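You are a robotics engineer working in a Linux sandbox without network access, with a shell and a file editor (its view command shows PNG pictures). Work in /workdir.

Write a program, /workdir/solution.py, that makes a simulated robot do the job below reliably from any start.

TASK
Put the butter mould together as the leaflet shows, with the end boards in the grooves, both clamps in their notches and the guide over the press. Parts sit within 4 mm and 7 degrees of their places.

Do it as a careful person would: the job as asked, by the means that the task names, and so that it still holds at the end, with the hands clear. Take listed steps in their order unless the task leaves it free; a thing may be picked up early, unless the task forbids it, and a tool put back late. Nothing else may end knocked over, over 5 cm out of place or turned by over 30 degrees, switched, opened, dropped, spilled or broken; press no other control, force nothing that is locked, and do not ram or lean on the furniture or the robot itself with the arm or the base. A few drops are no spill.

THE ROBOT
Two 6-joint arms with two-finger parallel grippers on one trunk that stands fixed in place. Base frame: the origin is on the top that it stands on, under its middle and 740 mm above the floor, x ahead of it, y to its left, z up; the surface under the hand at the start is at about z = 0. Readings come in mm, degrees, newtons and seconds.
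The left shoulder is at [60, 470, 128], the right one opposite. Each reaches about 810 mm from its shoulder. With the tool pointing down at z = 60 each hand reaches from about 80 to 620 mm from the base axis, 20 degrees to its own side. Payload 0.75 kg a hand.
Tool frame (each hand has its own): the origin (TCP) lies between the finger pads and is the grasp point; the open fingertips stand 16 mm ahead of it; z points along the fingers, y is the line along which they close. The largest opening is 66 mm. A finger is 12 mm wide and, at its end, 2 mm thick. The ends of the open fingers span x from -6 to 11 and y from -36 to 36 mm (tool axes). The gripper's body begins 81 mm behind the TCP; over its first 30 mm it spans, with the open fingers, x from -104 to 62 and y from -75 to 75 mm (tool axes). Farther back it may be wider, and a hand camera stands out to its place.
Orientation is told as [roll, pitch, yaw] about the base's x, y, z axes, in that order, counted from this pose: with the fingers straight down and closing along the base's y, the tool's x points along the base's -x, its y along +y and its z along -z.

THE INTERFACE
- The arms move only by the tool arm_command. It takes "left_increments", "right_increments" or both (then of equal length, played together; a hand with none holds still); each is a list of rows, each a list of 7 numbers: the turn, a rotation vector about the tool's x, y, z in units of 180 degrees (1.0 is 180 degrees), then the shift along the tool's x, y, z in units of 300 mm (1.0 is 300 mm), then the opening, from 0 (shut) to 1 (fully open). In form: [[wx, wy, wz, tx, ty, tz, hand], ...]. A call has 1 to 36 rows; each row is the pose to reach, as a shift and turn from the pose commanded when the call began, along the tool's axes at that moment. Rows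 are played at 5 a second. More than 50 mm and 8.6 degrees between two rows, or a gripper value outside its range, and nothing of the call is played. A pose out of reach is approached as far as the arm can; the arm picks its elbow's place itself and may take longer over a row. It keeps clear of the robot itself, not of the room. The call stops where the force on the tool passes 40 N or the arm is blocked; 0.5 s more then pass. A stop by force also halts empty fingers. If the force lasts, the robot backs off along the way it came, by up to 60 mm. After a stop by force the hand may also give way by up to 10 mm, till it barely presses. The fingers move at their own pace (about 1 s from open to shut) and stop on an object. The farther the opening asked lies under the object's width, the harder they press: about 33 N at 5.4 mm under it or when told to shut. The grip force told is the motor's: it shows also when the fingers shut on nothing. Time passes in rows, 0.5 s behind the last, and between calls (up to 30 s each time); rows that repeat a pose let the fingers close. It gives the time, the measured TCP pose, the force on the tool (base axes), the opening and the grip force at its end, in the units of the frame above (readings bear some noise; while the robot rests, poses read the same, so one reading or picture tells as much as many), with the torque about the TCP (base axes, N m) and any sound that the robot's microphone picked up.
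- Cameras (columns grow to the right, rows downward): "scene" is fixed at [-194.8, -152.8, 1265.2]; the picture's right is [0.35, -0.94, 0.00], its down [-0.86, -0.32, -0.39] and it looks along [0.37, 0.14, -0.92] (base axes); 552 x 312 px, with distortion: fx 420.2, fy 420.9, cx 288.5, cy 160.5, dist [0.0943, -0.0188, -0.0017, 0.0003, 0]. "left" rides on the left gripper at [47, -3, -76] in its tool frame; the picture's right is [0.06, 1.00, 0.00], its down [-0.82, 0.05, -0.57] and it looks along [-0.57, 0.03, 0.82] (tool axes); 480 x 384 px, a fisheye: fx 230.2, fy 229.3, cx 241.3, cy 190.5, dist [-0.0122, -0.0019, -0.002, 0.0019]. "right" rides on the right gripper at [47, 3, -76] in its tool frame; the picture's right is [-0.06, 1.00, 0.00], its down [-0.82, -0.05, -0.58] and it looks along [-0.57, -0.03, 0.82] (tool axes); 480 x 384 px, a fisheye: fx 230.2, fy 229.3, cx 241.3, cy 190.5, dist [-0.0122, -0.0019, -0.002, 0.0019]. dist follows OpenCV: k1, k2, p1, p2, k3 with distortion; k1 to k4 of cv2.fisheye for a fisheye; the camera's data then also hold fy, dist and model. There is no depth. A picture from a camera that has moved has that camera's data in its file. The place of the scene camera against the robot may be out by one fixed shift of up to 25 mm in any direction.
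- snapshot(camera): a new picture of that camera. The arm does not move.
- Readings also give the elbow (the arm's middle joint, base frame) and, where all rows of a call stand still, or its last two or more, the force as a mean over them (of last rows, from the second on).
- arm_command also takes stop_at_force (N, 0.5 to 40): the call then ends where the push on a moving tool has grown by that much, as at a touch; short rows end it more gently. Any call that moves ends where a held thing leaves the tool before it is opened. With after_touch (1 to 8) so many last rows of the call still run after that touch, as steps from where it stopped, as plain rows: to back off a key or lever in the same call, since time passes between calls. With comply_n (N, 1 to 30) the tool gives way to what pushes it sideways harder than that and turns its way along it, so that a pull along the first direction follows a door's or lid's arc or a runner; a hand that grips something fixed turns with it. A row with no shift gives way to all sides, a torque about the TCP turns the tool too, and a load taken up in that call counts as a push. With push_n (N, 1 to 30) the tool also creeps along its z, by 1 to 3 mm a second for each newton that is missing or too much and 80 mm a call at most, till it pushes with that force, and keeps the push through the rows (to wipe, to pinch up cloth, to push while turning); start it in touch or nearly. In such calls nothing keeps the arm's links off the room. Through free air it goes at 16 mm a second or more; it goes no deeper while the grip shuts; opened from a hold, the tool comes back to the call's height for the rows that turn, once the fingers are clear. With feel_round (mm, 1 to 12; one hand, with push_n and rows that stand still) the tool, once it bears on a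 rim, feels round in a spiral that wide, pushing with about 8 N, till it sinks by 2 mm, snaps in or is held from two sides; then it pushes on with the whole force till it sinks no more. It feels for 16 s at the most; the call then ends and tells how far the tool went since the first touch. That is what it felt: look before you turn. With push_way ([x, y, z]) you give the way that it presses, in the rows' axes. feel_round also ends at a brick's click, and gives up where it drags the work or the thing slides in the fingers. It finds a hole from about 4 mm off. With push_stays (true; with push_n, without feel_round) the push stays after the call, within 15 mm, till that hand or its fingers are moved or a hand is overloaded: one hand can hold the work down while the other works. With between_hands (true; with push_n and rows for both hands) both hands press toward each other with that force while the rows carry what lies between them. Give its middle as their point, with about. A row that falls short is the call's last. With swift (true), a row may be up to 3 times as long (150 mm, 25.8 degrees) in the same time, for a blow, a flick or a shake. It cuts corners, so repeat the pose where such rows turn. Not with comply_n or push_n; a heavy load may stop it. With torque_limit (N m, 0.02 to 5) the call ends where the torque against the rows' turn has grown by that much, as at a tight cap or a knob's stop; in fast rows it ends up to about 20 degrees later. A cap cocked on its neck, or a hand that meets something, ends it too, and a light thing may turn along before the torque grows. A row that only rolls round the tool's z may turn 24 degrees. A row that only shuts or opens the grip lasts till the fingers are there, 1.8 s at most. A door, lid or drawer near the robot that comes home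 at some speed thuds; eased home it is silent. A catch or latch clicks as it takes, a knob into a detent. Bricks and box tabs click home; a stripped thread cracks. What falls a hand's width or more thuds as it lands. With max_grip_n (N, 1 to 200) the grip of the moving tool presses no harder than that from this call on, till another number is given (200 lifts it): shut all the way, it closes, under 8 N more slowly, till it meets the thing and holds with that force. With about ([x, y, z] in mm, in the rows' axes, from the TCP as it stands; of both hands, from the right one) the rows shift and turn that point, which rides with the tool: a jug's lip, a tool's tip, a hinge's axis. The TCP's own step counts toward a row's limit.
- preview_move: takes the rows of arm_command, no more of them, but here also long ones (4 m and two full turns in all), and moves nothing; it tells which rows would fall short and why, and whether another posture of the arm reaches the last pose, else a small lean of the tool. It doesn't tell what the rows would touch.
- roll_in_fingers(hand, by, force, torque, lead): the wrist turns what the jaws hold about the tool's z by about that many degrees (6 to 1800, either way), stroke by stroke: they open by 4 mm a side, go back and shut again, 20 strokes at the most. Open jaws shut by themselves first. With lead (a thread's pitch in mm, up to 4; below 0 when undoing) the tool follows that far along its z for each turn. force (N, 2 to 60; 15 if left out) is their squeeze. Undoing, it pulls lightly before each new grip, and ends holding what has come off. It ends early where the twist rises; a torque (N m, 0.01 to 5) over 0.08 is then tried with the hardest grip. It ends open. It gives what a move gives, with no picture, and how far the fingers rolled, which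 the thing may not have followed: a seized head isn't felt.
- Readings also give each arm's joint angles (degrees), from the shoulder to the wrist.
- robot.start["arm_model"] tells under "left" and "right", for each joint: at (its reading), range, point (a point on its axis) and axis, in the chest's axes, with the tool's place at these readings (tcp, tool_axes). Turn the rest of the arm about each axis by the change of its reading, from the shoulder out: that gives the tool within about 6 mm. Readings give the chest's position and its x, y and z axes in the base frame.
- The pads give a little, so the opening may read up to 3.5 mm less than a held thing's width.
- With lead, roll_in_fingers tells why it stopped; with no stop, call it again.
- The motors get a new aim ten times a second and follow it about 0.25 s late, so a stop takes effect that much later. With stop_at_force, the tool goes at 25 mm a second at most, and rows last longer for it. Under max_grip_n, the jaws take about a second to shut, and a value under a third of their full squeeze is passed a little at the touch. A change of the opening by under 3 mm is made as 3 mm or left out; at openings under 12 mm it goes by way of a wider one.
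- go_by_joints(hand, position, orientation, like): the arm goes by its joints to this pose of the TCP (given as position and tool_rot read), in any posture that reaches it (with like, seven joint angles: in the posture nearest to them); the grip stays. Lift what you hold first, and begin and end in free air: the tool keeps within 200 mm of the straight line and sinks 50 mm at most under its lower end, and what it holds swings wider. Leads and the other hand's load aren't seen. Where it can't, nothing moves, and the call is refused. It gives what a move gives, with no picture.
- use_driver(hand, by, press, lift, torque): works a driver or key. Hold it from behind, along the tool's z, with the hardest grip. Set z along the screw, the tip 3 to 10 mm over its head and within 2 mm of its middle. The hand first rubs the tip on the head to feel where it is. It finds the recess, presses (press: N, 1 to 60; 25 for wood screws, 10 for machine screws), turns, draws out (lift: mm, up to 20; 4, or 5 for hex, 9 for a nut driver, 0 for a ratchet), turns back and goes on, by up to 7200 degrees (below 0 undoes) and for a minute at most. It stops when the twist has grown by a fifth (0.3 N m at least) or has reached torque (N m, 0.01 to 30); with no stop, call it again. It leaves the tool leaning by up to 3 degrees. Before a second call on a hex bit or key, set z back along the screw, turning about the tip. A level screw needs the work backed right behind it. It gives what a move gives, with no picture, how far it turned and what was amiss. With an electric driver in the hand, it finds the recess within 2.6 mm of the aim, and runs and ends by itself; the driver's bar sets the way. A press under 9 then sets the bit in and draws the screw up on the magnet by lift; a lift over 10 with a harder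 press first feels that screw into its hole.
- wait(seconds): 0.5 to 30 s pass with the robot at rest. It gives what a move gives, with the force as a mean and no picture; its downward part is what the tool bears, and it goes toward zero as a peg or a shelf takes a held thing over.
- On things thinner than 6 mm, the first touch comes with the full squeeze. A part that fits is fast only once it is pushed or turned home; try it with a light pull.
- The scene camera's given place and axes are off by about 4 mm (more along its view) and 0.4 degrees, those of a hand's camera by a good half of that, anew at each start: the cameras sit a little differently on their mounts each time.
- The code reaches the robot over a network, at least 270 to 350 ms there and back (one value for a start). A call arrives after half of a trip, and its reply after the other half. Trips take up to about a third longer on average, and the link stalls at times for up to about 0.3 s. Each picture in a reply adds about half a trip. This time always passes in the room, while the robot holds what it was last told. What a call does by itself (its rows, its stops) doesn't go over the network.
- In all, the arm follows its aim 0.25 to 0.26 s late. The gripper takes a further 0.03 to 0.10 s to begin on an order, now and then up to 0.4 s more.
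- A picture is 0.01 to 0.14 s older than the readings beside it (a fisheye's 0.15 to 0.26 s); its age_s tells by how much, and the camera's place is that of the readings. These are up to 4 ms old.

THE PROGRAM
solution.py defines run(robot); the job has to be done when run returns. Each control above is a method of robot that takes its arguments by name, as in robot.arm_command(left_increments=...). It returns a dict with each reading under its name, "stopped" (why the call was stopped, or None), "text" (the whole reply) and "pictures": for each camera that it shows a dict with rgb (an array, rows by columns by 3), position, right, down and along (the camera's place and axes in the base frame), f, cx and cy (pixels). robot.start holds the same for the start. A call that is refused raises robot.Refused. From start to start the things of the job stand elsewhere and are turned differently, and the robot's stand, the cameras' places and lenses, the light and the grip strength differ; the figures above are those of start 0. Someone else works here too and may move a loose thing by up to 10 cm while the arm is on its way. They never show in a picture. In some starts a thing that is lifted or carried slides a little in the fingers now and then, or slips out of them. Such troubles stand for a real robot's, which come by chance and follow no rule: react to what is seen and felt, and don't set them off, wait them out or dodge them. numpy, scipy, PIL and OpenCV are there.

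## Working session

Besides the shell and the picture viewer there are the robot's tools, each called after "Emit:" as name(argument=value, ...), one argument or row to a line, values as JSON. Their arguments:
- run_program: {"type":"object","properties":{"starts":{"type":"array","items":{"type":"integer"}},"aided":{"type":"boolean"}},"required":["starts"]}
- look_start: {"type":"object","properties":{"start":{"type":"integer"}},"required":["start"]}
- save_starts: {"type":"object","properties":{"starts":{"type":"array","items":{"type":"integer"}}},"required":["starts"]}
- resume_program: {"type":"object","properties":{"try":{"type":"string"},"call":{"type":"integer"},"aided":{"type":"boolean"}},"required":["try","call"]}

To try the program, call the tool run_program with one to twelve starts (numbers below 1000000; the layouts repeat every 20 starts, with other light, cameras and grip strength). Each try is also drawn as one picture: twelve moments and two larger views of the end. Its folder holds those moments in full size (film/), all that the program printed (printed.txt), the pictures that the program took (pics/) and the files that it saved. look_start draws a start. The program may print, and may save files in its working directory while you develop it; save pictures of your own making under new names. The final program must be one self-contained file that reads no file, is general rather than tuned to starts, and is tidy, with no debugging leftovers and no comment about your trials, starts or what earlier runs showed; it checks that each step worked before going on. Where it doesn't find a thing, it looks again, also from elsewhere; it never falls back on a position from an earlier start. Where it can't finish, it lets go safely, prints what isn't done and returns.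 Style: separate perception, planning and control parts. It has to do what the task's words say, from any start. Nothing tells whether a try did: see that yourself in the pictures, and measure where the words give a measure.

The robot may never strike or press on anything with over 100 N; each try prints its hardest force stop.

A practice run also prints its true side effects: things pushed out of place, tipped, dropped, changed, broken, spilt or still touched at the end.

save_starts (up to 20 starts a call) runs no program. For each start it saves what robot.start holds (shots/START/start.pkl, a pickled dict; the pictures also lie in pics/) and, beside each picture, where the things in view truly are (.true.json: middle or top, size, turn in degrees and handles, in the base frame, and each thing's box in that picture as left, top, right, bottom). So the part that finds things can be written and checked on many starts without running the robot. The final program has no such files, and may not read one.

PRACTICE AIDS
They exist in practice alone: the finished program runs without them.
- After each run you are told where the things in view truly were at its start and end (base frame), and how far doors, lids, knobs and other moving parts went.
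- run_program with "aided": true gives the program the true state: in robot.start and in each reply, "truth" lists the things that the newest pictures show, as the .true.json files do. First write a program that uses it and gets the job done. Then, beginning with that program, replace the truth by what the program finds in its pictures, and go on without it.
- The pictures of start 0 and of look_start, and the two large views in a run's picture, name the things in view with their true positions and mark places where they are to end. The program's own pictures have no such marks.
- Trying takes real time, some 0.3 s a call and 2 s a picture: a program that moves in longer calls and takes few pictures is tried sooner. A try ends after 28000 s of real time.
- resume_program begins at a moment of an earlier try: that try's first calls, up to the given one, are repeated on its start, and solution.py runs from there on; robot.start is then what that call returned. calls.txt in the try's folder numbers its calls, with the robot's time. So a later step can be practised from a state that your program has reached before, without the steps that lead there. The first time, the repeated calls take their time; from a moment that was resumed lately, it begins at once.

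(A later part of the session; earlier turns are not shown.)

View /tmp/s2.png

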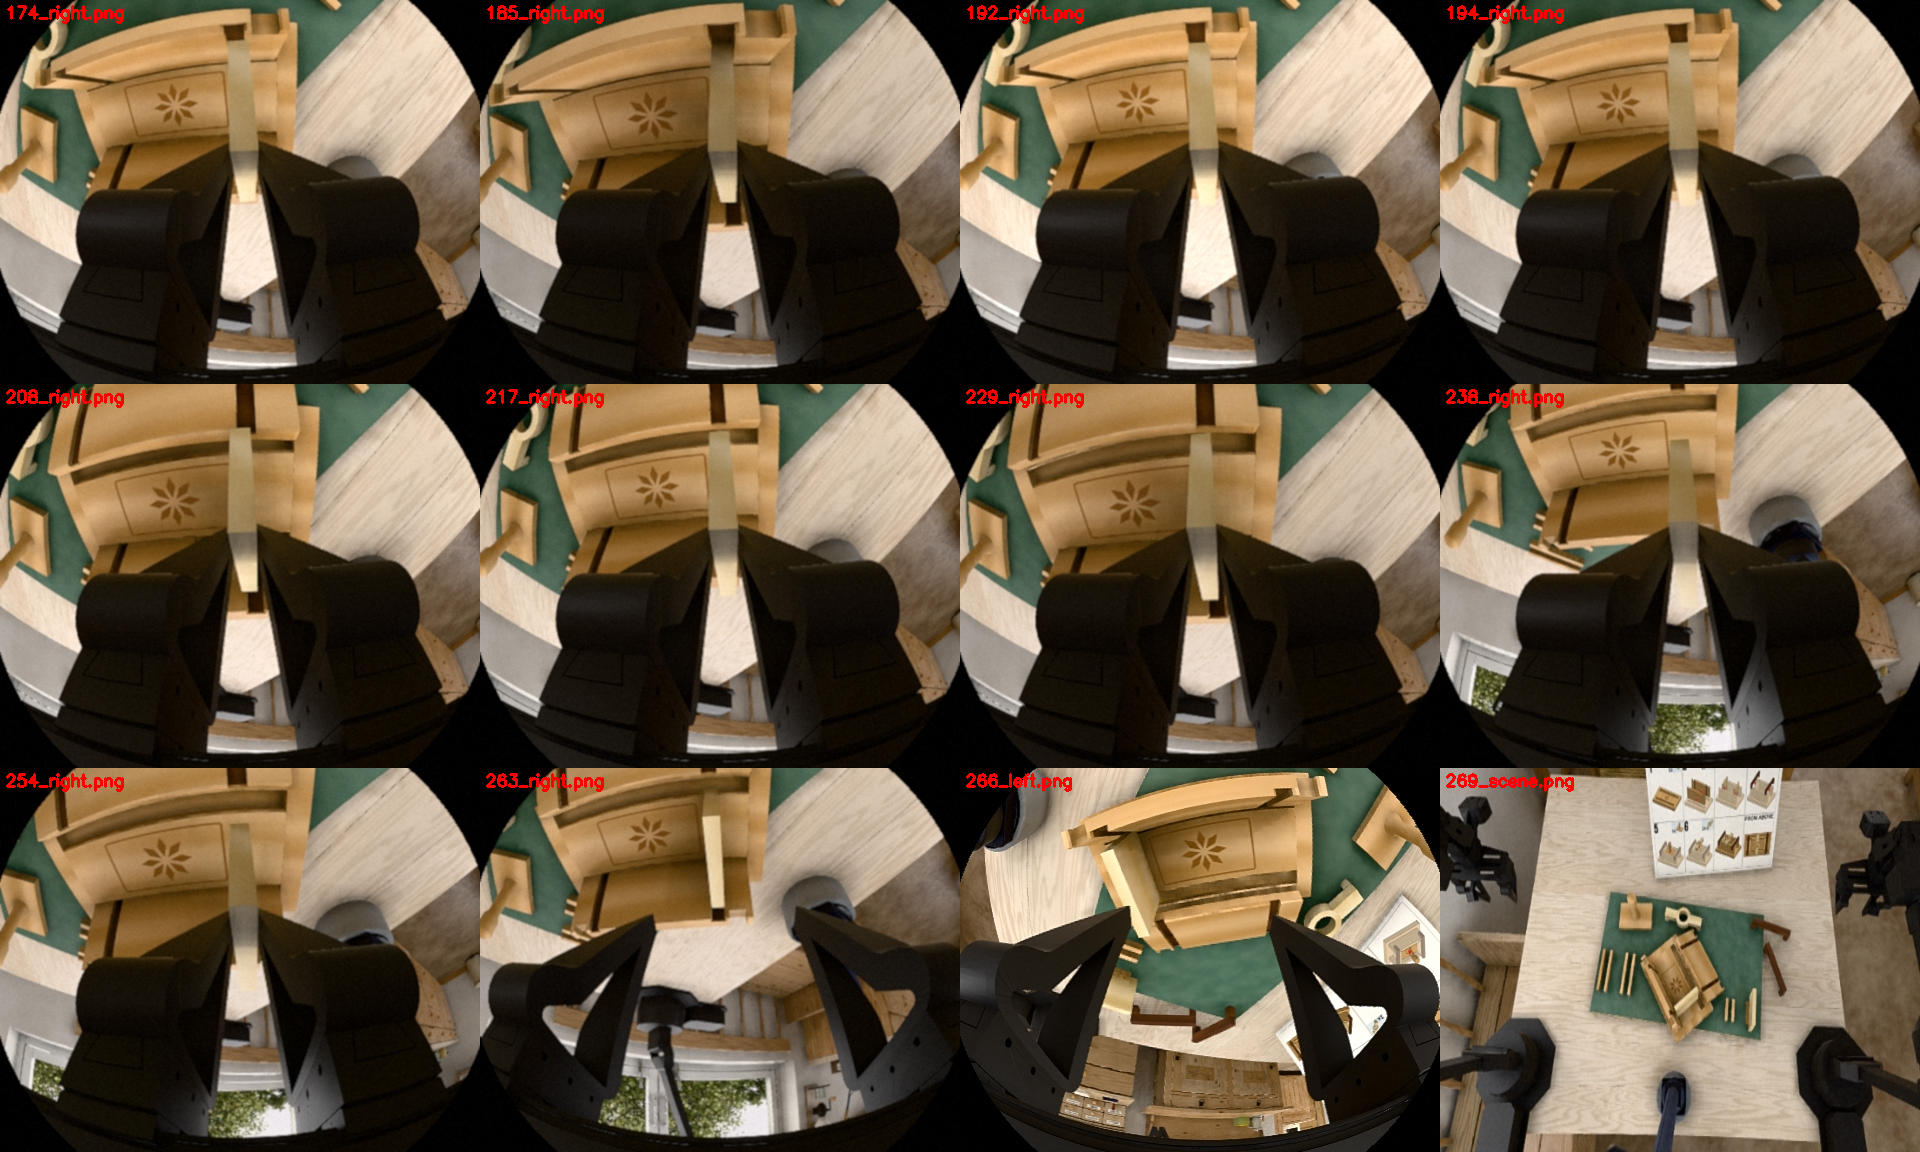

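```bash
cd /workdir; cat src/p5_eyes.py
```

```text
# ======================================================================================
# Perception: finding the things by their colours and keeping track of them
# ======================================================================================

def ways_to_sit(kind):
    """Poses of a part in its seat's frame: first the right one, then riding on a rim, leaning, or turned over."""
    sizes = {"side": (90, 0, 9), "clamp": (SLOT_Y, CLAMP_LEG, 8), "guide": (SLOT_Y + 7, 0, 12)}
    span, level, rim = sizes.get(kind, (50, 0, 10))
    ways = [np.eye(4), shift(z=rim)]
    if kind in ("side", "clamp", "guide"):
        slant = math.degrees(rim / span / 2)
        ways += [shift(z=level + rim / 2) @ turn("y", angle) @ shift(z=-level) for angle in (-slant, slant)]
    if kind == "side":
        ways += [shift(z=6.0) @ turn("x", angle) @ shift(z=-4.5) for angle in (-17, 17)] + [turn("z", 180)]
    if kind == "end":
        ways += [shift(x, 0, 39) @ turn("y", 90) @ pose(-SHAPES[kind].middle) for x in (-4, 0, 4)]
    if kind == "guide":
        ways.append(shift(z=GUIDE_LEG + SHAPES[kind].high[2]) @ turn("x", 180))
    return ways


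class Stain:
    """Where a picture shows the colour of a kind of thing, though the known bodies would show another."""

    WOODS = [MATERIALS.index(material) for material in ("wood", "pale", "dark")]

    def __init__(self, camera, bodies, kind):
        self.camera, self.bodies, self.step = camera, bodies, 2 if camera.fisheye else 1
        seen = tones(camera.rgb[::self.step, ::self.step])
        self.rays = camera.rays(self.step * np.indices(seen.shape[:2])[::-1].reshape(2, -1).T)
        self.depth, _, self.expected = cast(bodies, camera.frame[:3, 3], self.rays)
        self.usable = camera.usable[::self.step, ::self.step] > 0
        self.own = FELT if kind == "mat" else SHAPES[kind].material[0]
        seen, spots = seen.reshape(-1, 3), camera.frame[:3, 3] + self.depth[:, None] * self.rays
        mat = next((body.frame for body in bodies if body.kind == "mat"), shift(*MAT_AREA.mean(0)) @ shift(x=-50.0))
        table = self.usable.ravel() & (self.expected == TABLE) & (apply(inverse(mat), spots)[:, 0] < LEAFLET_X - 20)
        if table.sum() > 300:                      # the lit part of the table tells the light's strength and cast
            errors = seen[table] - PALETTE[TABLE]
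            seen = seen - np.median(errors[errors[:, 0] >= np.median(errors[:, 0])], axis=0)
        self.evidence, self.most = self._evidence(seen), self._evidence(np.tile(PALETTE[self.own], (len(seen), 1)))
        self.image = cv2.resize(self.evidence, camera.usable.shape[::-1], interpolation=cv2.INTER_LINEAR)

    @staticmethod
    def _misfit(seen, material):
        """How unlike a material the tones are, allowing for shade."""
        error, vivid = seen - PALETTE[material], np.abs(PALETTE[material] - PALETTE[TABLE])
        wooden = np.asarray(material)[..., None] < FELT
        shade = np.clip(error[:, :1], -0.7, 0.0) * np.where(wooden, Outline.SHADOW, (1, 0, 0))
        allowed = [0.3, 0.03, 0.045] + [0.0, 0.25, 0.25] * vivid + 0.15 * np.abs(shade)
        return np.minimum((((error - shade) / allowed) ** 2).sum(1) + (shade[:, 0] / 0.7) ** 2, 10.0)

    def _evidence(self, seen):
        """For every pixel: how much likelier it shows the thing than what is expected there, from -1 to 1."""
        rivals = [self._misfit(seen, self.expected)]
        rivals += [self._misfit(seen, wood) + 3.0 for wood in self.WOODS if wood != self.own]
        least = -1.0 if self.own in self.WOODS else -0.15       # much of the mat's felt is covered
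        evidence = np.clip((np.min(rivals, axis=0) - self._misfit(seen, self.own)) / 4, least, 1)
        evidence = evidence.reshape(self.usable.shape) * self.usable
        return cv2.GaussianBlur(evidence.astype(np.float32), (0, 0), 0.8)

    def explained(self, body):
        """How much of the colour a body there would explain; and as a share, less what shows round the body."""
        depth = cast([body], self.camera.frame[:3, 3], self.rays)[0]
        own = (depth < cast([], self.camera.frame[:3, 3], self.rays)[0]).reshape(self.usable.shape)
        wide, near = (cv2.dilate(own.astype(np.uint8), np.ones((size, size), np.uint8)) for size in (9, 5))
        front = (depth < self.depth).reshape(own.shape) & own
        amount, most = float(self.evidence[front].sum()), max(self.most[front].sum(), 0.4 * own.sum(), 1.0)
        ring = np.maximum(self.evidence[(wide > near) & self.usable], 0.0)
        return amount, amount / most - ring.sum() / max(len(ring), 1)


def likely_places(stain, kind, area):
    """For each way a thing may rest, the few frames in an area at which most of its colour shows."""
    shape, camera = SHAPES[kind], stain.camera
    step = 12.0 if kind == "mat" else 6.0
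    spots = np.stack(np.meshgrid(*(np.arange(low, high + step, step) for low, high in area.T), [0.0]), -1)[:, :, 0]
    spots[..., 2] = cv2.medianBlur(np.rint(heights_under(stain.bodies, spots)).astype(np.uint8), 9)
    spots = spots.reshape(-1, 3)
    for mat in (body for body in stain.bodies if body.kind == "mat"):
        near = cv2.dilate(stain.image, np.ones((31, 31) if camera.fisheye else (9, 9), np.uint8))
        near = camera.sample(camera.project(spots + (0, 0, 12))[None], near)[0] > 0.3
        spots = spots[near & (apply(inverse(mat.frame), spots)[:, 0] < LEAFLET_X)]
    skin = shape.skin[np.random.default_rng(0).permutation(len(shape.skin))[:400 if kind == "mat" else 70]]
    size, sights, places = shape.high - shape.low, unit(spots - camera.frame[:3, 3]), []
    for number, rest in enumerate(resting_poses(kind) if len(spots) else ()):
        period = 180 if kind != "side" and abs(rest[2, 2]) > 0.99 else 360
        yaws = np.arange(-24, 25, 3) if kind == "mat" else np.arange(0, period, 10)
        turned = [turn("z", yaw) @ rest for yaw in yaws]
        shares = np.array([camera.sample(camera.project(spots[:, None] + apply(frame, skin)), stain.image).mean(1)
                           for frame in turned])
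        areas = np.array([np.abs(sights @ frame[:3, :3]) @ (size.prod() / size) for frame in turned])
        scores = shares * (shares > 0.1) * areas ** (1.0 if kind == "mat" else 0.5)
        for _ in range(3 if number else 4):
            way, spot = np.unravel_index(scores.argmax(), scores.shape)
            if scores[way, spot] > 0:
                places.append(pose(spots[spot]) @ turned[way])
            apart = np.linalg.norm(spots - spots[spot], axis=1)
            same = np.outer(np.abs(wrap(yaws - yaws[way], period)) < 25, apart < 20)
            scores *= np.where(apart < 50, 0.8, 1.0) * ~same
    return places


def ways_to_rest(bodies, kind, frame):
    """A frame itself, unless the thing would be deep in another; and lowered and tilted onto what lies under it."""
    shape = SHAPES[kind]
    points, middle = apply(frame, shape.skin), apply(frame, shape.middle)
    slopes = np.column_stack([np.ones(len(points)), (points - middle)[:, :2]])
    room = points[:, 2] - heights_under(bodies, points)
    rise, along_x, along_y = linprog((1, 0, 0), -slopes, room, bounds=[(None, None), (-0.6, 0.6), (-0.6, 0.6)]).x
    settled = nudged(frame, np.array([0, 0, rise, math.atan(along_y), -math.atan(along_x), 0]), middle)
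    if max(distance(frame, settled)) < 3.0:
        return [frame]
    return [frame, settled] if np.mean(room < -4.0) < 0.25 else [settled]


def places_on_mould(bodies, base, kind, seats):
    """Frames from which to look for a part that has fallen into one of these seats, or onto the base or the mould."""
    places = [seat @ way for seat in seats for way in ways_to_sit(kind)]
    for rest, yaw, aside in itertools.product(resting_poses(kind)[:2], range(0, 180, 15), range(-48, 49, 16)):
        frame = base @ turn("z", yaw) @ shift(y=aside) @ rest
        points = apply(frame, SHAPES[kind].skin)
        places.append(shift(z=np.percentile(heights_under(bodies, points) - points[:, 2], 99)) @ frame)
    return places


def plausibility(body, others):
    """How readily a pose is believed: things mostly stand upright, and they neither hover nor sink in."""
    points = apply(body.frame, body.shape.skin)
    room = points[:, 2] - heights_under(others, points)
    sunk = -np.percentile(room[points[:, 2] < points[:, 2].min() + 1.5], 75)
    usual = np.interp(lean(body.frame), (10, 30, 130, 140), (1.0, 0.78, 0.78, 0.62))
    return usual * np.interp(max(sunk, room.min()), (2.0, 5.0), (1.0, 0.4))


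def grooves_show(camera, body, others):
    """1 if a side's grooves show dark where its pose puts them, -1 if they don't; 0 if there are none in sight."""
    eye = camera.frame[:3, 3]
    if body.kind != "side" or unit(eye - body.middle) @ body.frame[:3, 1] < 0.2:
        return 0.0
    across = np.array([(-15, 7, 0)] + [(x, 2.5, 0) for x in (-4, -2, 0, 2, 4)])     # on the face, then in a groove
    points = apply(body.frame, [(across + (GROOVE_X, 0, z)) * (end, 1, 1) for end in (-1, 1) for z in range(14, 72, 4)])
    pixels, ranges = camera.project(points), np.linalg.norm(points - eye, axis=2)
    depth = cast([body, *others], eye, unit(points - eye).reshape(-1, 3))[0].reshape(ranges.shape)
    seen = (depth > ranges - 0.6) & (camera.sample(pixels, camera.usable) > 0)
    light = tones(255 * camera.sample(pixels) ** (1 / GAMMA))[..., 0]
    darker = (light[:, 0] - np.where(seen, light, np.inf)[:, 1:].min(1))[seen[:, 0] & (seen.sum(1) > 3)]
    return float(np.clip(np.median(darker) / 0.35 - 1, -1, 1)) if len(darker) >= 4 else 0.0


def find_lens(camera, told_lens):
    """A hand camera's true pose in the tool's frame, from where the open fingers show in its picture."""
    camera.frame, fingers = told_lens, Body("fingers", np.eye(4))
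    for roots in finger_points(FULL_OPENING, FINGER.skin[np.abs(FINGER.skin[:, 2] + 44) < 8]):
        camera.hide(roots, 12)
    fit = Fit(camera, told_lens[:3, 3], [fingers], block_diag(spread(2.2, 0.15), spread(0.02, 0.005)), [fingers])
    return camera.frame if fit.quality("fingers") > 0.5 else told_lens


@dataclass(frozen=True)
class Sighting:
    """A place where a thing might be."""

    merit: float
    share: float                                   # of its edge points that were found
    cover: float                                   # how well its colour shows there
    frame: np.ndarray
    belief: tuple                                  # what would then be believed


def best_of(sightings, count):
    return sorted(sightings, key=lambda each: -each.merit)[:count]


class Eyes:
    """Takes pictures and keeps the belief in step with them."""

    MATCHED = 0.55                                 # the share of edge points that confirms a place
    SURE = 0.8                                     # with this share no other place is looked for
    PRESENT = 0.4                                  # with less a thing isn't there
    FOUND = 0.27                                   # the least product of this share and the cover of its colour
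    WRONG_COLOUR = -0.45                           # with less cover the edges are those of another thing
    SURPRISE = 2.5                                 # the merit by which a less likely story has to be better
    ENOUGH = 25                                    # so many edge points must show to judge by

    def __init__(self, robot, belief):
        self.robot, self.belief = robot, belief
        self.firm = set()                          # things confirmed by a hand's camera
        self.seated = {}                           # for each filled seat: the part in it
        self.match = {}                            # for each thing: the share of its edges in the last fit
        self.stood = {}                            # for a thing that went missing: where it last was upright
        self.mistaken = []                         # (name, middle) of sightings that a near look didn't bear out
        self.last_told = {}                        # for each hand: its pose at the last picture

    def group(self, name):
        """The things that move with this one."""
        if name == "mat":
            held = [part for part, _ in self.belief.held.values()]
            return [name] + [body.name for body in self.belief.others(name, *held)]
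        mould = ["base", *self.seated.values()]
        return mould if name in mould else [name]

    def snapshot(self, name):
        return Camera(name, self.robot.snapshot(camera=name)["pictures"][name])

    def scene_picture(self, joints):
        """A new picture of the scene camera, without what the arms cover at these readings."""
        camera = self.snapshot("scene")
        self.belief.aim(camera)
        for side in SIDES:
            for points in arm_hulls(side, joints[side]):
                if apply(inverse(camera.frame), points)[:, 2].min() > 0:
                    camera.hide(points, 2)
        return camera

    def hand_picture(self, side, told_tool, opening):
        """A new picture of a hand at rest with these readings."""
        camera = self.snapshot(side)
        camera.told = told_tool
        self.prepare(camera, opening)
        self.belief.aim(camera)
        return camera

    def prepare(self, camera, opening):
        """Leave out the hand's own fingers, and allow for the way it has come since its last picture."""
        mount = self.belief.mounts[camera.name]
        camera.frame, camera.jaws = mount.lens, (mount.lens, opening)
        for corners, _ in FINGER_PIECES:
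            lines = np.linspace(corners[:, None], corners[None], 7).reshape(-1, 3)
            for points in finger_points(opening, lines):
                camera.hide(points, 4)
        mm, degrees = distance(self.last_told.get(camera.name, camera.told), camera.told)
        self.belief.fade(camera.name, 0.93 * math.exp(-mm / 150 - degrees / 60))
        self.last_told[camera.name] = camera.told

    def find_mat(self, camera):
        """Search a picture for the mat, with the boards in its racks."""
        belief, saved = self.belief, self.belief.save()

        def attempt(frame):
            belief.put("mat", frame, spread(0.1, 0.02))
            for kind, racks in (("side", SIDE_RACKS), ("end", END_RACKS)):
                for number, rack in enumerate(racks, 1):
                    belief.put(f"{kind} {number}", frame @ rack, spread((1.0, 0.4, 0.2), (0.2, 0.05, 0.3)))
            belief.loosen(list(belief.bodies), spread((16.0, 16.0, 0.1), (0.02, 0.02, 2.0)))
            fit = belief.observe(camera, list(belief.bodies))
            merit, share = fit.quality(*belief.bodies), fit.quality("mat")
            sighting = Sighting(merit, share, 1.0, belief["mat"].frame, belief.save())
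            belief.restore(saved)
            belief.aim(camera)
            return sighting

        belief.aim(camera)
        sightings = [attempt(frame) for frame in likely_places(Stain(camera, [], "mat"), "mat", MAT_AREA)]
        for count in (2, 2, 1):
            sightings = [attempt(each.frame) for each in best_of(sightings, count)]
< truncated lines 256-299 >
...      sightings += [attempt(each.frame) for each in best_of(sightings, 3) if each.share < 0.9]
        sightings = [each for each in sightings if each.share > self.MATCHED and each.share * each.cover > self.FOUND]
        for middle in (middle for other, middle in self.mistaken if other == name and not camera.fisheye):
            sightings = [each for each in sightings if math.dist(apply(each.frame, SHAPES[kind].middle), middle) > 25]
        if sightings:
            self._adopt(name, best_of(sightings, 1)[0], saved)
        return bool(sightings)

    def find_on_mould(self, camera, name):
        """Wood hardly shows on wood: search a near picture of the mould for a fallen part by its edges."""
        belief, kind, mould = self.belief, kind_of(name), self.group("base")
        belief.aim(camera)
        saved, others = belief.save(), belief.others(name)
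        stain, bare = Stain(camera, others, kind), agreement(camera, [belief[part] for part in mould], others)

        def attempt(frame, doubt=spread((4.0, 4.0, 2.0), (3.0, 3.0, 5.0))):
            belief.attach(name, frame, "base", doubt)
            share = belief.observe(camera, [name]).quality(name)
            merit = agreement(camera, [belief[part] for part in (name, *mould)], belief.others()) - bare
            sighting = Sighting(merit, share, stain.explained(belief[name])[1], belief[name].frame, belief.save())
            belief.restore(saved)
            belief.aim(camera)
            return sighting

        seats = list(self.free_seats(kind).values())
        frames = places_on_mould(others, belief["base"].frame, kind, seats)
        sightings = [attempt(frame) for frame in frames if stain.explained(Body(name, frame))[1] > -0.35]
        for count in (8, 4, 2):
            best = best_of([each for each in sightings if each.cover > -0.15], count)
            sightings += [attempt(each.frame @ turn("z", angle)) for each in best for angle in (0, 180)]
        sightings = [each for each in sightings if each.merit > 15 and each.share > self.MATCHED and each.cover > -0.15]
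        sightings += [each for each in (attempt(seat, self._play(name, seat)) for seat in seats) if each.merit > 8]
        if sightings:
            self._adopt(name, best_of(sightings, 1)[0], saved)
        return bool(sightings)

    def free_seats(self, kind):
        """The free seats for a kind of part, with their frames, if that kind is the next to go in."""
        free = [seat for seat in SEATS if seat not in self.seated]
        seats = [seat for seat in free if kind_of(seat) == kind == kind_of(free[0])]
        return {seat: self.belief["base"].frame @ SEATS[seat] for seat in seats}

    def lies_in_seat(self, name):
        """Whether a loose part has slid right into a free seat; if so, it counts as seated."""
        for (seat, frame), half in itertools.product(self.free_seats(kind_of(name)).items(), half_turns(kind_of(name))):
            if max(distance(frame @ half, self.belief[name].frame)) < 3.0:
                self.seat(name, seat, frame @ half)
                return True
        return False

    def _adopt(self, name, sighting, before):
        """Believe a sighting from now on."""
        belief, group = self.belief, self.group(name)
        self.match[name] = sighting.share
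        self._note_standing(name)
        belief.restore(sighting.belief)
        belief.loosen(group, self.doubt_at_rest(name, 2.0, 2.0))
        self.firm -= set(group)
        if len(group) == 1:
            self._choose_symmetry(belief[name], before[0].get(name))

    def sees(self, name, verdict):
        """Whether what track() has told confirms a thing; a seated part is confirmed with the mould."""
        return self.shows_mould(verdict) if name in self.seated.values() else bool(verdict.get(name))

    def make_sure(self, camera, name, verdict, sure=SURE):
        """Whether a thing is where a near picture has just been searched for it; unless it fits well, try anew."""
        seen, group = self.sees(name, verdict), self.group(name)
        if seen and (self.match.get(name, 0.0) > sure or len(group) > 1):
            return True
        body, others = self.belief[group[0]], self.belief.others(*group)
        if self.find(camera, body.name, body.middle, 45.0):
            return True
        on_wood = heights_under(others, body.middle[None])[0] > MAT_TOP + SLOT_FLOOR - 2
        return seen and (on_wood or Stain(camera, others, body.kind).explained(body)[1] > self.WRONG_COLOUR)

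    def _note_standing(self, name):
        if name in self.belief.bodies and lean(self.belief[name].frame) < 30:
            self.stood[name] = self.belief[name].middle

    def _choose_symmetry(self, body, before):
        """Of the frames in which a part looks the same, keep the one nearest to its earlier frame.

        An end board even looks the same both ways up; when it falls over, its foot stays nearer to where it stood.
        """
        if body.kind == "end" and body.name in self.stood:
            if body.frame[:3, 2] @ (unit((body.middle - self.stood[body.name]) * (1, 1, 0)) + (0, 0, 1)) < 0:
                body.frame = body.frame @ pose(body.shape.middle) @ turn("y", 180) @ pose(-body.shape.middle)
        if before is not None:
            frames = [body.frame @ half for half in half_turns(body.kind)]
            body.frame = min(frames, key=lambda frame: distance(before, frame)[1])

    def doubt_at_rest(self, name, mm, degrees):
        """A thing that stands or lies flat on a level surface can only slide and turn; otherwise it may also lean."""
        body = self.belief[name]
        if len(self.group(name)) == 1:
            points = apply(body.frame, body.shape.skin)
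            feet = points[points[:, 2] < points[:, 2].min() + 8.0][::2]
            around = feet[:, None] + [(-6, -6, 0), (-6, 6, 0), (6, -6, 0), (6, 6, 0)]
            floor = heights_under(self.belief.others(name), around)
            level = np.ptp(floor) <= 2.0 and abs(feet[:, 2].min() - floor.mean()) <= 4.0
            if not level or abs(wrap(lean(body.frame), 90)) > 3.0:
                return spread((mm, mm, 0.5 * mm), (0.7 * degrees, 0.7 * degrees, degrees))
        return spread((mm, mm, 0.06 * mm), (0.03 * degrees, 0.03 * degrees, degrees))

    def track(self, camera, wanted=None):
        """Update the belief from a hand's picture, above all about a wanted thing and about what is held.

        Returns, for each thing that should show well in it, whether it is where it is believed to be.
        """
        belief = self.belief
        belief.aim(camera)
        held = belief.held.get(camera.name, [None])[0]
        for body in belief.others("mat", *self.seated.values()):
            belief.loosen(self.group(body.name), spread((0.1, 0.1, 0.02), (0.01, 0.01, 0.06)))
        self._confine(0.85)
        shown = {body.name: Outline(camera, body, belief.others(), 60).count for body in belief.others(held)}
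        names = [name for name in shown if shown[name] >= 6]
        target = [name for name in self.group(wanted) if name in names]
        verdict = self._anchor(camera, [name for name in names if name in self.firm and name not in target])
        if held:
            verdict.update(self._follow(camera, [held], self._slides(camera, held)))
        if target:
            moves = [self.doubt_at_rest(self.group(wanted)[0], mm, 0.7 * mm) for mm in (0.3, 3.0, 10.0)]
            verdict.update(self._follow(camera, target, moves))
            if len(target) > 1 and "base" in target and not self.shows_mould(verdict):       # a part may sit wrongly
                verdict.update(self._follow(camera, ["base"], moves, self.SURE - 0.1))
        for name in names:
            if name not in self.firm and name not in target and shown[name] >= 40:
                verdict.update(self._follow(camera, [name], [self.doubt_at_rest(name, 1.5, 1.5)]))
        belief.aim(camera)
        return verdict

    def shows_mould(self, verdict):
        """Whether what track() has told agrees with the believed place of the mould."""
        return np.mean([verdict[name] for name in self.group("base") if name in verdict] or [1.0]) > 0.3

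    def _slides(self, camera, name):
        """How a held thing may have moved in the fingers: hardly, by a slide, or by a turn about their tips."""
        tool = camera.frame @ inverse(self.belief.mounts[camera.name].lens)
        roll = 2.0 if kind_of(name) in ("press", "guide") else 0.1
        link = lever(self.belief[name].middle - apply(tool, (3.0, 0.0, FINGERTIP - 6.0)))
        moves = (((0.3, 0.05, 0.3), (roll / 4, 0.3, 0.05)),
                 ((3.5, 0.2, 5.0), (roll, 4.0, roll)),
                 ((2.0, 0.2, 2.0), (roll, 10.0, roll)))
        return [link @ spread(mm, degrees, tool) @ link.T for mm, degrees in moves]

    def _judge(self, fit, names):
        return {name: fit.quality(name) > self.MATCHED for name in names if fit.shown[name] >= self.ENOUGH}

    def _anchor(self, camera, names):
        """Fix the camera by the things that are known well, leaving out those that don't match."""
        belief, saved = self.belief, self.belief.save()
        if not names:
            return {}
        fit = belief.observe(camera, names)
        verdict = self._judge(fit, names)
        if all(verdict.values()):
            return verdict
        best = (0.0, saved)
        good = [name for name in names if verdict.get(name, True)]
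        for subset, widened in ((good, False), (names, True), (["mat"], True)):
            belief.restore(saved)
            if widened:
                belief.unsettle(camera.name, spread(6.0, 2.5))
            if subset and set(subset) <= set(names):
                fit = belief.observe(camera, subset)
                if fit.quality(*subset) > self.MATCHED and fit.merit - self.SURPRISE * widened > best[0]:
                    best = (fit.merit - self.SURPRISE * widened, belief.save())
                    verdict.update(self._judge(fit, subset))
        belief.restore(best[1])
        return verdict

    def _follow(self, camera, names, moves, least=MATCHED):
        """Fit things that may have moved together, under each allowance for that, and keep the best fit."""
        belief, saved, fits = self.belief, self.belief.save(), []
        for rank, move in enumerate(moves):
            if rank < 2 or max(fit.quality(*names) for _, fit, _ in fits) < self.SURE:
                belief.loosen(self.group(names[0]), move)
                fit = belief.observe(camera, names)
                fits.append((fit.merit - self.SURPRISE * rank, fit, belief.save()))
                belief.restore(saved)
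        _, fit, fitted = max(fits, key=lambda each: each[0])
        self.match[names[0]] = fit.quality(*names)
        if sum(fit.shown.values()) < self.ENOUGH:
            return {}
        if fit.quality(*names) < least:
            return {name: False for name in names}
        belief.restore(fitted)
        if camera.fisheye and sum(fit.shown.values()) > 2 * self.ENOUGH:
            self.firm.update(names)
        return {names[0]: True, **self._judge(fit, names)}

    def examine(self, camera, seat):
        """Try in a picture each way in which the part of a seat may sit.

        Returns the merit of each, and the best share of edges found; None if the part doesn't show.
        """
        belief, saved, fits, grooves = self.belief, self.belief.save(), [], []
        name, place = self.seated[seat], self.belief["base"].frame @ SEATS[seat]
        belief.loosen(self.group("base"), self.doubt_at_rest("base", 0.5, 0.3))
        loosened = belief.save()
        for number, way in enumerate(ways_to_sit(kind_of(seat))):
            doubt = spread((1.2, 1.2, 0.8), (2.5, 0.8, 1.0), place) if number else 2 * self._play(name, place)
            belief.attach(name, place @ way, "base", doubt)
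            fits.append(belief.observe(camera, [name]))
            grooves.append(grooves_show(camera, belief[name], belief.others(name)))
            belief.restore(loosened)
        belief.restore(saved)
        belief.aim(camera)
        if fits[0].shown[name] < self.ENOUGH:
            return None
        merits = np.array([fit.merit for fit in fits])
        merits[-1] += 4 * self.SURPRISE * (grooves[-1] - grooves[0])       # a side's last way is the wrong way round
        return merits, max(fit.quality(name) for fit in fits)

    # ---- what the hands do to the things

    def grab(self, side, name, tool, hold):
        """The fingers have shut on a thing, drawing it to their middle."""
        belief = self.belief
        grip = inverse(tool) @ belief[name].frame
        belief.held[side] = (name, inverse(belief.mounts[side].lens) @ shift(y=-(grip @ hold)[1, 3]) @ grip)
        roll = 1.5 if kind_of(name) in ("press", "guide") else 0.4
        belief.put(name, belief[name].frame, spread((1.0, 0.8, 1.0), (roll, 1.0, 0.8), tool))
        self.mistaken = []

    def release(self, side, tool):
        """The fingers have let go of their thing, which stays about where it was."""
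        belief = self.belief
        name, grip = belief.held.pop(side)
        belief.put(name, tool @ belief.mounts[side].lens @ grip, spread(2.0, 2.0))
        self.firm.discard(name)

    def lose(self, name):
        """A thing has slipped out of the fingers or left its seat, and may be anywhere."""
        self.belief.held = {side: held for side, held in self.belief.held.items() if held[0] != name}
        self.firm.discard(name)
        self._note_standing(name)
        del self.belief.bodies[name]

    def seat(self, name, seat, frame):
        """A part has gone into its seat, and from now on moves with the mould."""
        self.belief.attach(name, frame, "base", self._play(name, frame))
        self.seated[seat] = name
        self.firm.add(name)

    def unseat(self, name):
        """From now on a part doesn't count as seated."""
        for seat in [seat for seat, part in self.seated.items() if part == name]:
            del self.seated[seat]

    def disturb(self):
        """Allow that a touch has shifted the mould, and the parts within their play."""
        self.belief.loosen(self.group("base"), spread((1.0, 1.0, 0.05), (0.03, 0.03, 0.6)))
        self._confine(0.6)

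    @staticmethod
    def _play(name, frame):
        """How far a part can move in its seat."""
        loose = 2.5 if kind_of(name) in ("press", "guide") else 1.0
        return loose * spread((0.4, 0.45, 0.25), (0.6, 0.2, 0.35), frame)

    def _confine(self, kept):
        """Seated parts move within their play: keep only a share of what was seen of them."""
        for seat, name in self.seated.items():
            place = self.belief["base"].frame @ SEATS[seat]
            if place[:3, 0] @ self.belief[name].frame[:3, 0] < 0:
                place = place @ turn("z", 180)
            self.belief.attach(name, place, "base", self._play(name, place), kept)
```

```bash
cd /workdir; cat > /tmp/crop.py <<'EOF'
import sys, cv2, numpy as np, glob, os
run, out = sys.argv[1], sys.argv[2]
ids = sys.argv[3:]
tiles=[]
for i in ids:
    f = sorted(glob.glob(f"{run}/pics/{int(i):03d}_*.png"))[0]
    im = cv2.imread(f)[0:250,180:320]; im = cv2.resize(im,None,fx=2.2,fy=2.2,interpolation=cv2.INTER_CUBIC)
    im = (255*(im/255.)**0.75).astype(np.uint8)
    cv2.putText(im, os.path.basename(f)[:3], (5,18), 0, 0.55, (0,0,255), 2)
    tiles.append(im)
while len(tiles)%6: tiles.append(np.zeros_like(tiles[0]))
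cv2.imwrite(out, np.vstack([np.hstack(tiles[i:i+6]) for i in range(0,len(tiles),6)]))
EOF
python3 /tmp/crop.py runs/026_start182 /tmp/s1.png 138 141 160 162 164 179 181 183 185 201 203 205
cat src/t_alarm.py; cat src/p2_parts.py | sed -n 1,181p; cat runs/026_start182/pics/141_right.json
```

```text
exec(open('src/dev.py').read())
np.set_printoptions(precision=1)
from PIL import Image
def pic(run,n,cam=None):
    f=glob.glob(f'runs/{run}/pics/{n:03d}_{cam or "*"}.png')[0]; p=json.load(open(f[:-4]+'.json')) if glob.glob(f[:-4]+'.json') else {}
    p['rgb']=np.array(Image.open(f).convert('RGB')); return f.split('_')[-1][:-4],p
TOLD={s:pose((47,-3*-SIDES[s]*1,-76),Rotation.from_matrix(np.array([[-0.06*SIDES[s],1,0],[-0.82,-0.05*SIDES[s],-0.575],[-0.57,-0.03*SIDES[s],0.82]]).T).as_matrix()) for s in SIDES}
def setup(run,base,mat,parts):
    s0=pickle.load(open('shots/0/start.pkl','rb')); mounts={}; tl={}
    for s in SIDES:
        tl[s]=inverse(read_pose(s0,s))@Camera(s,s0['pictures'][s]).told
        mounts[s]=HandMount(s,find_lens(Camera(s,pic(run,0,s)[1]),tl[s]))
    B=Belief({'scene':FixedMount(),**mounts}); E=Eyes(None,B)
    B.put('mat',shift(*mat[:2])@turn('z',mat[2]+90),spread((1,1,.1),(.02,.02,.4)))
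    B.put('base',shift(*base[:2],MAT_TOP)@turn('z',base[2]),spread((2,2,.3),(.2,.2,1)))
    for seat,n in parts.items(): E.seat(n,seat,B['base'].frame@SEATS[seat])
    E.firm|={'mat','base'}
    def cam(n):
        s,p=pic(run,n); c=Camera(s,p); c.told=c.told@inverse(tl[s]); E.prepare(c,66.); B.aim(c); return c
    return B,E,cam
def go(run,base,mat,parts,nums,out):
    B,E,cam=setup(run,base,mat,parts); ims=[]
    for rep in range(2):
        for n in nums:
            c=cam(n); v=E.track(c,'base')
            if rep:
                print(run,n,v,'q%.2f'%E.match['base'],pe(B['base'].frame))
                for seat in parts:
                    r=E.examine(c,seat); print('    ',seat,(r[0],round(r[1],2)) if r else None)
                ims.append(lab(overlay(c,B.others(),2)[:620,80:880],n))
    cv2.imwrite(out,grid(ims,2))
if __name__=='__main__':
    S={'side -y':'side 1','side +y':'side 2'}
    go('025_start149',(276,-15,13),(344,-4,-92),S,[108,112,116,120],'view/a.png')
    go('025_start145',(258,-52,-26),(323,-28,-88),{**S,'end +x':'end 1'},[146,149,151,153],'view/b.png')
# ======================================================================================
# Geometry: the mould's parts (origin under the middle, x along the length) and the mat
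# ======================================================================================

MAT_HALF, MAT_TOP = np.array([155.0, 270.0]), 11.0
LEAFLET_X = 215.0                                  # the leaflet stands beyond this, in the mat's frame
BASE_TOP, SLOT_FLOOR, SLOT_Y = 24.0, 15.0, 42.0
SIDE_TOP, NOTCH_FLOOR, GROOVE_X, NOTCH_X = 74.0, 66.0, 60.0, 77.0
CLAMP_LEG, GUIDE_LEG = 20.0, 12.0
FOOT = 1.5                                         # bevelled lower edges show this much higher

SIDE_RACKS = [shift(-55, 165, MAT_TOP) @ turn("z", 180), shift(-55, 240, MAT_TOP)]
END_RACKS = [shift(-100, -170, MAT_TOP), shift(-100, -235, MAT_TOP)]

# The parts' places in the base's frame, in the leaflet's order.
SEATS = {"side -y": shift(0, -SLOT_Y, SLOT_FLOOR),
         "side +y": shift(0, SLOT_Y, SLOT_FLOOR) @ turn("z", 180),
         "end -x": shift(-GROOVE_X, 0, BASE_TOP) @ turn("z", 90),
         "end +x": shift(GROOVE_X, 0, BASE_TOP) @ turn("z", 90),
         "clamp -x": shift(-NOTCH_X, 0, SLOT_FLOOR + NOTCH_FLOOR - CLAMP_LEG) @ turn("z", 90),
         "clamp +x": shift(NOTCH_X, 0, SLOT_FLOOR + NOTCH_FLOOR - CLAMP_LEG) @ turn("z", 90),
         "press": shift(0, 0, BASE_TOP),
         "guide": shift(0, 0, SLOT_FLOOR + SIDE_TOP - GUIDE_LEG) @ turn("z", 90)}


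def mat_pieces():
    x, y = MAT_HALF
    pieces = [box((-x, x), (-y, y), (0, MAT_TOP - 1), "rack"),
              box((0.5 - x, x - 0.5), (0.5 - y, y - 0.5), (MAT_TOP - 1, MAT_TOP), "felt")]
    for rack in SIDE_RACKS:
        pieces += placed(mirrored([box((-50, 50), (7.5, 15.5), (0, 12), "rack")], 1), rack)
    for rack in END_RACKS:
        pieces += placed(mirrored([box((-25, 25), (5.5, 13.5), (0, 12), "rack")], 1), rack)
    return pieces


def base_pieces():
    end, inner, outer, lip = 90.6, SLOT_Y - 7.5, SLOT_Y + 7.5, BASE_TOP - 1.5
    length, deep, paint = (-end, end), (SLOT_FLOOR, lip), (BASE_TOP - 1, BASE_TOP + 0.02)
    bed = [(side * y, z) for side in (-1, 1) for y, z in ((inner, SLOT_FLOOR), (inner, lip), (inner - 1.5, BASE_TOP))]
    border = [(outer, SLOT_FLOOR), (outer, lip), (outer + 1.5, BASE_TOP), (68, BASE_TOP), (68, SLOT_FLOOR)]
    pieces = [box((-108, 108), (-68, 68), (FOOT, SLOT_FLOOR), "wood"), prism(bed, 0, length, "wood")]
    pieces += mirrored([box((end, 108), (-68, 68), (SLOT_FLOOR, BASE_TOP), "wood")], 0)
    rim = prism(border, 0, length, "wood")
    shadow = [box(length, (inner, outer), (SLOT_FLOOR - 1, SLOT_FLOOR + 0.02), "slot"),
              box(length, (inner - 1, inner + 0.02), deep, "slot"),
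              box(length, (outer - 0.02, outer + 1), deep, "slot")]
    shadow += mirrored([box((end - 0.02, end + 1), (inner, outer), (SLOT_FLOOR, BASE_TOP - 0.02), "slot")], 0)
    pieces += mirrored([rim, *shadow, box((-45, 45), (26, 27.3), paint, "print")], 1)
    pieces += mirrored([box((46, 47.3), (-25, 25), paint, "print")], 0)
    petal = [prism([(4, 0), (13, 3.4), (21.5, 0), (13, -3.4)], 2, paint, "print")]
    for angle in range(0, 360, 45):
        pieces += placed(petal, turn("z", angle))
    return pieces


def side_pieces():
    """The grooves are in the face toward +y."""
    thick, high = (-7, 7), (FOOT, SIDE_TOP)
    groove, notch = (GROOVE_X - 5.5, GROOVE_X + 5.5), (NOTCH_X - 7.5, NOTCH_X + 7.5)
    half = [box(groove, (-7, 2.5), high, "wood"), box(groove, (2, 2.52), (FOOT + 0.02, SIDE_TOP - 0.02), "groove"),
            box((groove[1], notch[0]), thick, high, "wood"), box(notch, thick, (FOOT, NOTCH_FLOOR), "wood"),
            box((notch[1], 90), thick, high, "wood")]
    return [box((-groove[0], groove[0]), thick, high, "wood")] + mirrored(half, 0)


def end_pieces():
    return [box((-39, 39), (-5, 5), (FOOT, 65), "pale")]


def clamp_pieces():
    leg = prism([(49.5, CLAMP_LEG), (63, CLAMP_LEG), (63, 0), (52.5, 0), (49.5, 5)], 1, (-7, 7), "dark")
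    return [box((-63, 63), (-7, 7), (CLAMP_LEG, 38), "dark")] + mirrored([leg], 0)


def press_pieces():
    return [box((-54, 54), (-34, 34), (FOOT, 12), "wood"), round_piece([(14, 12), (9.5, 22)], "wood"),
            round_piece([(9.5, 22), (9.5, 68)], "wood"),
            round_piece([(9.5, 66), (14, 72), (14, 94), (9, 99), (3, 100)], "wood")]


def guide_pieces():
    high, c, s = (GUIDE_LEG, 28), math.cos(math.radians(15)), math.sin(math.radians(15))
    sector = [prism([(15.5, 0), (24, 0), (24 * c, 24 * s), (15.5 * c, 15.5 * s)], 2, high, "pale")]
    ring = [piece for angle in range(0, 360, 15) for piece in placed(sector, turn("z", angle))]
    leg = prism([(50, GUIDE_LEG), (62, GUIDE_LEG), (62, 0), (53, 0), (50, 4)], 1, (-11, 11), "pale")
    return ring + mirrored([box((20, 62), (-11, 11), high, "pale"), leg], 0)


SHAPES = {"mat": Shape(mat_pieces(), 4.0), "base": Shape(base_pieces()), "side": Shape(side_pieces()),
          "end": Shape(end_pieces()), "clamp": Shape(clamp_pieces()), "press": Shape(press_pieces()),
          "guide": Shape(guide_pieces())}
RACKS = Shape(mat_pieces()[2:], 50.0)
NAMES = ["mat", "base", "side 1", "side 2", "end 1", "end 2", "clamp 1", "clamp 2", "press", "guide"]


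def kind_of(name):
    return name.split()[0]


def half_turns(kind):
    """The turns that leave a part looking the same."""
    return [np.eye(4)] if kind == "side" else [np.eye(4), turn("z", 180)]


def resting_poses(kind):
    """The ways a thing may stand or lie on z = 0, with its middle over the origin; the upright one first."""
    shape, poses = SHAPES[kind], [np.eye(4)]
    tipped = {"side": (("x", 90), ("x", -90)), "end": (("x", 90), ("y", 90)), "clamp": (("x", 90), ("x", 180)),
              "press": (("x", 104), ("y", 116)), "guide": (("x", 43), ("x", 90), ("x", 180))}
    for rotation in (turn(*way) for way in tipped.get(kind, ())):
        poses.append(shift(*-apply(rotation, shape.middle)[:2], -apply(rotation, shape.corners)[:, 2].min()) @ rotation)
    return poses


# ======================================================================================
# Geometry: the arms (six joints, from the shoulder to the wrist) and their grippers
# ======================================================================================

SIDES = {"left": -1.0, "right": 1.0}
DOWN = turn("y", 180)                              # the tool's pose at zero roll, pitch and yaw
ELBOW_OFFSET, UPPER_ARM, FOREARM, HAND = 59.5, 300.0, 300.0, 199.8
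FULL_OPENING, FINGERTIP = 66.0, 16.0
LENS = np.array([47.0, 0.0, -76.0])                # about where a hand's camera is in the tool's frame


def shoulder(side):
    return np.array([60.0, -470.0 * SIDES[side], 128.0])


def tool_pose(side, joints):
    sign, q = SIDES[side], joints
    return (pose(shoulder(side)) @ turn("z", sign * q[0]) @ turn("y", q[1]) @ shift(ELBOW_OFFSET, 0, UPPER_ARM)
            @ turn("y", q[2]) @ shift(z=FOREARM) @ turn("z", sign * q[3]) @ turn("y", q[4])
            @ turn("z", sign * q[5]) @ shift(z=HAND))


def joint_angles(side, tool):
    """The joints for a tool pose, elbow up; out of reach they give the stretched arm."""
    sign, upper = SIDES[side], math.hypot(ELBOW_OFFSET, UPPER_ARM)
    wrist = tool[:3, 3] - HAND * tool[:3, 2] - shoulder(side)
    swing = math.degrees(math.atan2(wrist[1], wrist[0]))
    bend = math.acos(max(-1.0, min(1.0, (wrist @ wrist - upper ** 2 - FOREARM ** 2) / (2 * upper * FOREARM))))
    offset = math.atan2(ELBOW_OFFSET, UPPER_ARM)
    raised = (math.atan2(math.hypot(wrist[0], wrist[1]), wrist[2]) - offset
              - math.atan2(FOREARM * math.sin(bend), upper + FOREARM * math.cos(bend)))
    rest = (turn("z", swing) @ turn("y", math.degrees(raised + bend + offset)))[:3, :3].T @ tool[:3, :3]
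    return np.degrees([sign * math.radians(swing), raised, bend + offset, sign * math.atan2(rest[1, 2], rest[0, 2]),
                       math.acos(max(-1.0, min(1.0, rest[2, 2]))), sign * math.atan2(rest[2, 1], -rest[2, 0])])


def arm_hulls(side, joints):
    """Sets of points whose convex hulls together cover an arm."""
    top, tool = shoulder(side), tool_pose(side, joints)
    elbow = apply(pose(top) @ turn("z", SIDES[side] * joints[0]) @ turn("y", joints[1]), (ELBOW_OFFSET, 0, UPPER_ARM))
    line = [top * (1, 1, 0), top, elbow, *apply(tool, [(0, 0, -HAND), (0, 0, -45)])]
    ball = unit(np.array(list(itertools.product((-1.0, 0.0, 1.0), repeat=3))))
    return [centre + radius * ball for start, end, radius in zip(line, line[1:], (85, 52, 48, 68))
            for centre in np.linspace(start, end, 7)]


def slack(joints):
    """How far the joints are from the limits that the program keeps to; below zero beyond them."""
    low, high = np.array([-40, -80, 20, -130, 12, -170]), np.array([110, 68, 150, 130, 123, 170])
    return float(min((joints - low).min(), (high - joints).min()))


FINGER_PIECES = [(np.array([(x, y, FINGERTIP) for x in (-1, 8.5) for y in (-0.4, 1.6)]
                           + [(x, y, -46) for x in (-22.8, 22.5) for y in (5.5, 22.5)]), "finger"),
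                 box((-27, 28), (5.5, 24), (-81, -46), "finger")]
SHAPES["fingers"] = Shape(mirrored(placed(FINGER_PIECES[:1], shift(y=FULL_OPENING / 2)), 1), 1.0)
FINGER = Shape(FINGER_PIECES, 20.0)
PALM = Shape([box((-64, 64), (-77, 77), (-150, -81), "dark"), box((-120, -64), (-30, 30), (-150, -81), "dark")], 50.0)


def finger_points(opening, points=FINGER.skin):
    """Points of both fingers in the tool's frame."""
    one = points + (0, opening / 2, 0)
    return one, one * (1, -1, 1)


{"position": [215.5, -77.9, 196.7], "right": [-0.8499, -0.5245, -0.0519], "down": [-0.4219, 0.6181, 0.6632], "along": [-0.3158, 0.5855, -0.7467], "f": 230.2, "cx": 241.3, "cy": 190.5, "fy": 229.3, "dist": [-0.0122, -0.0019, -0.002, 0.0019], "model": "fisheye", "age_s": 0.197}
```

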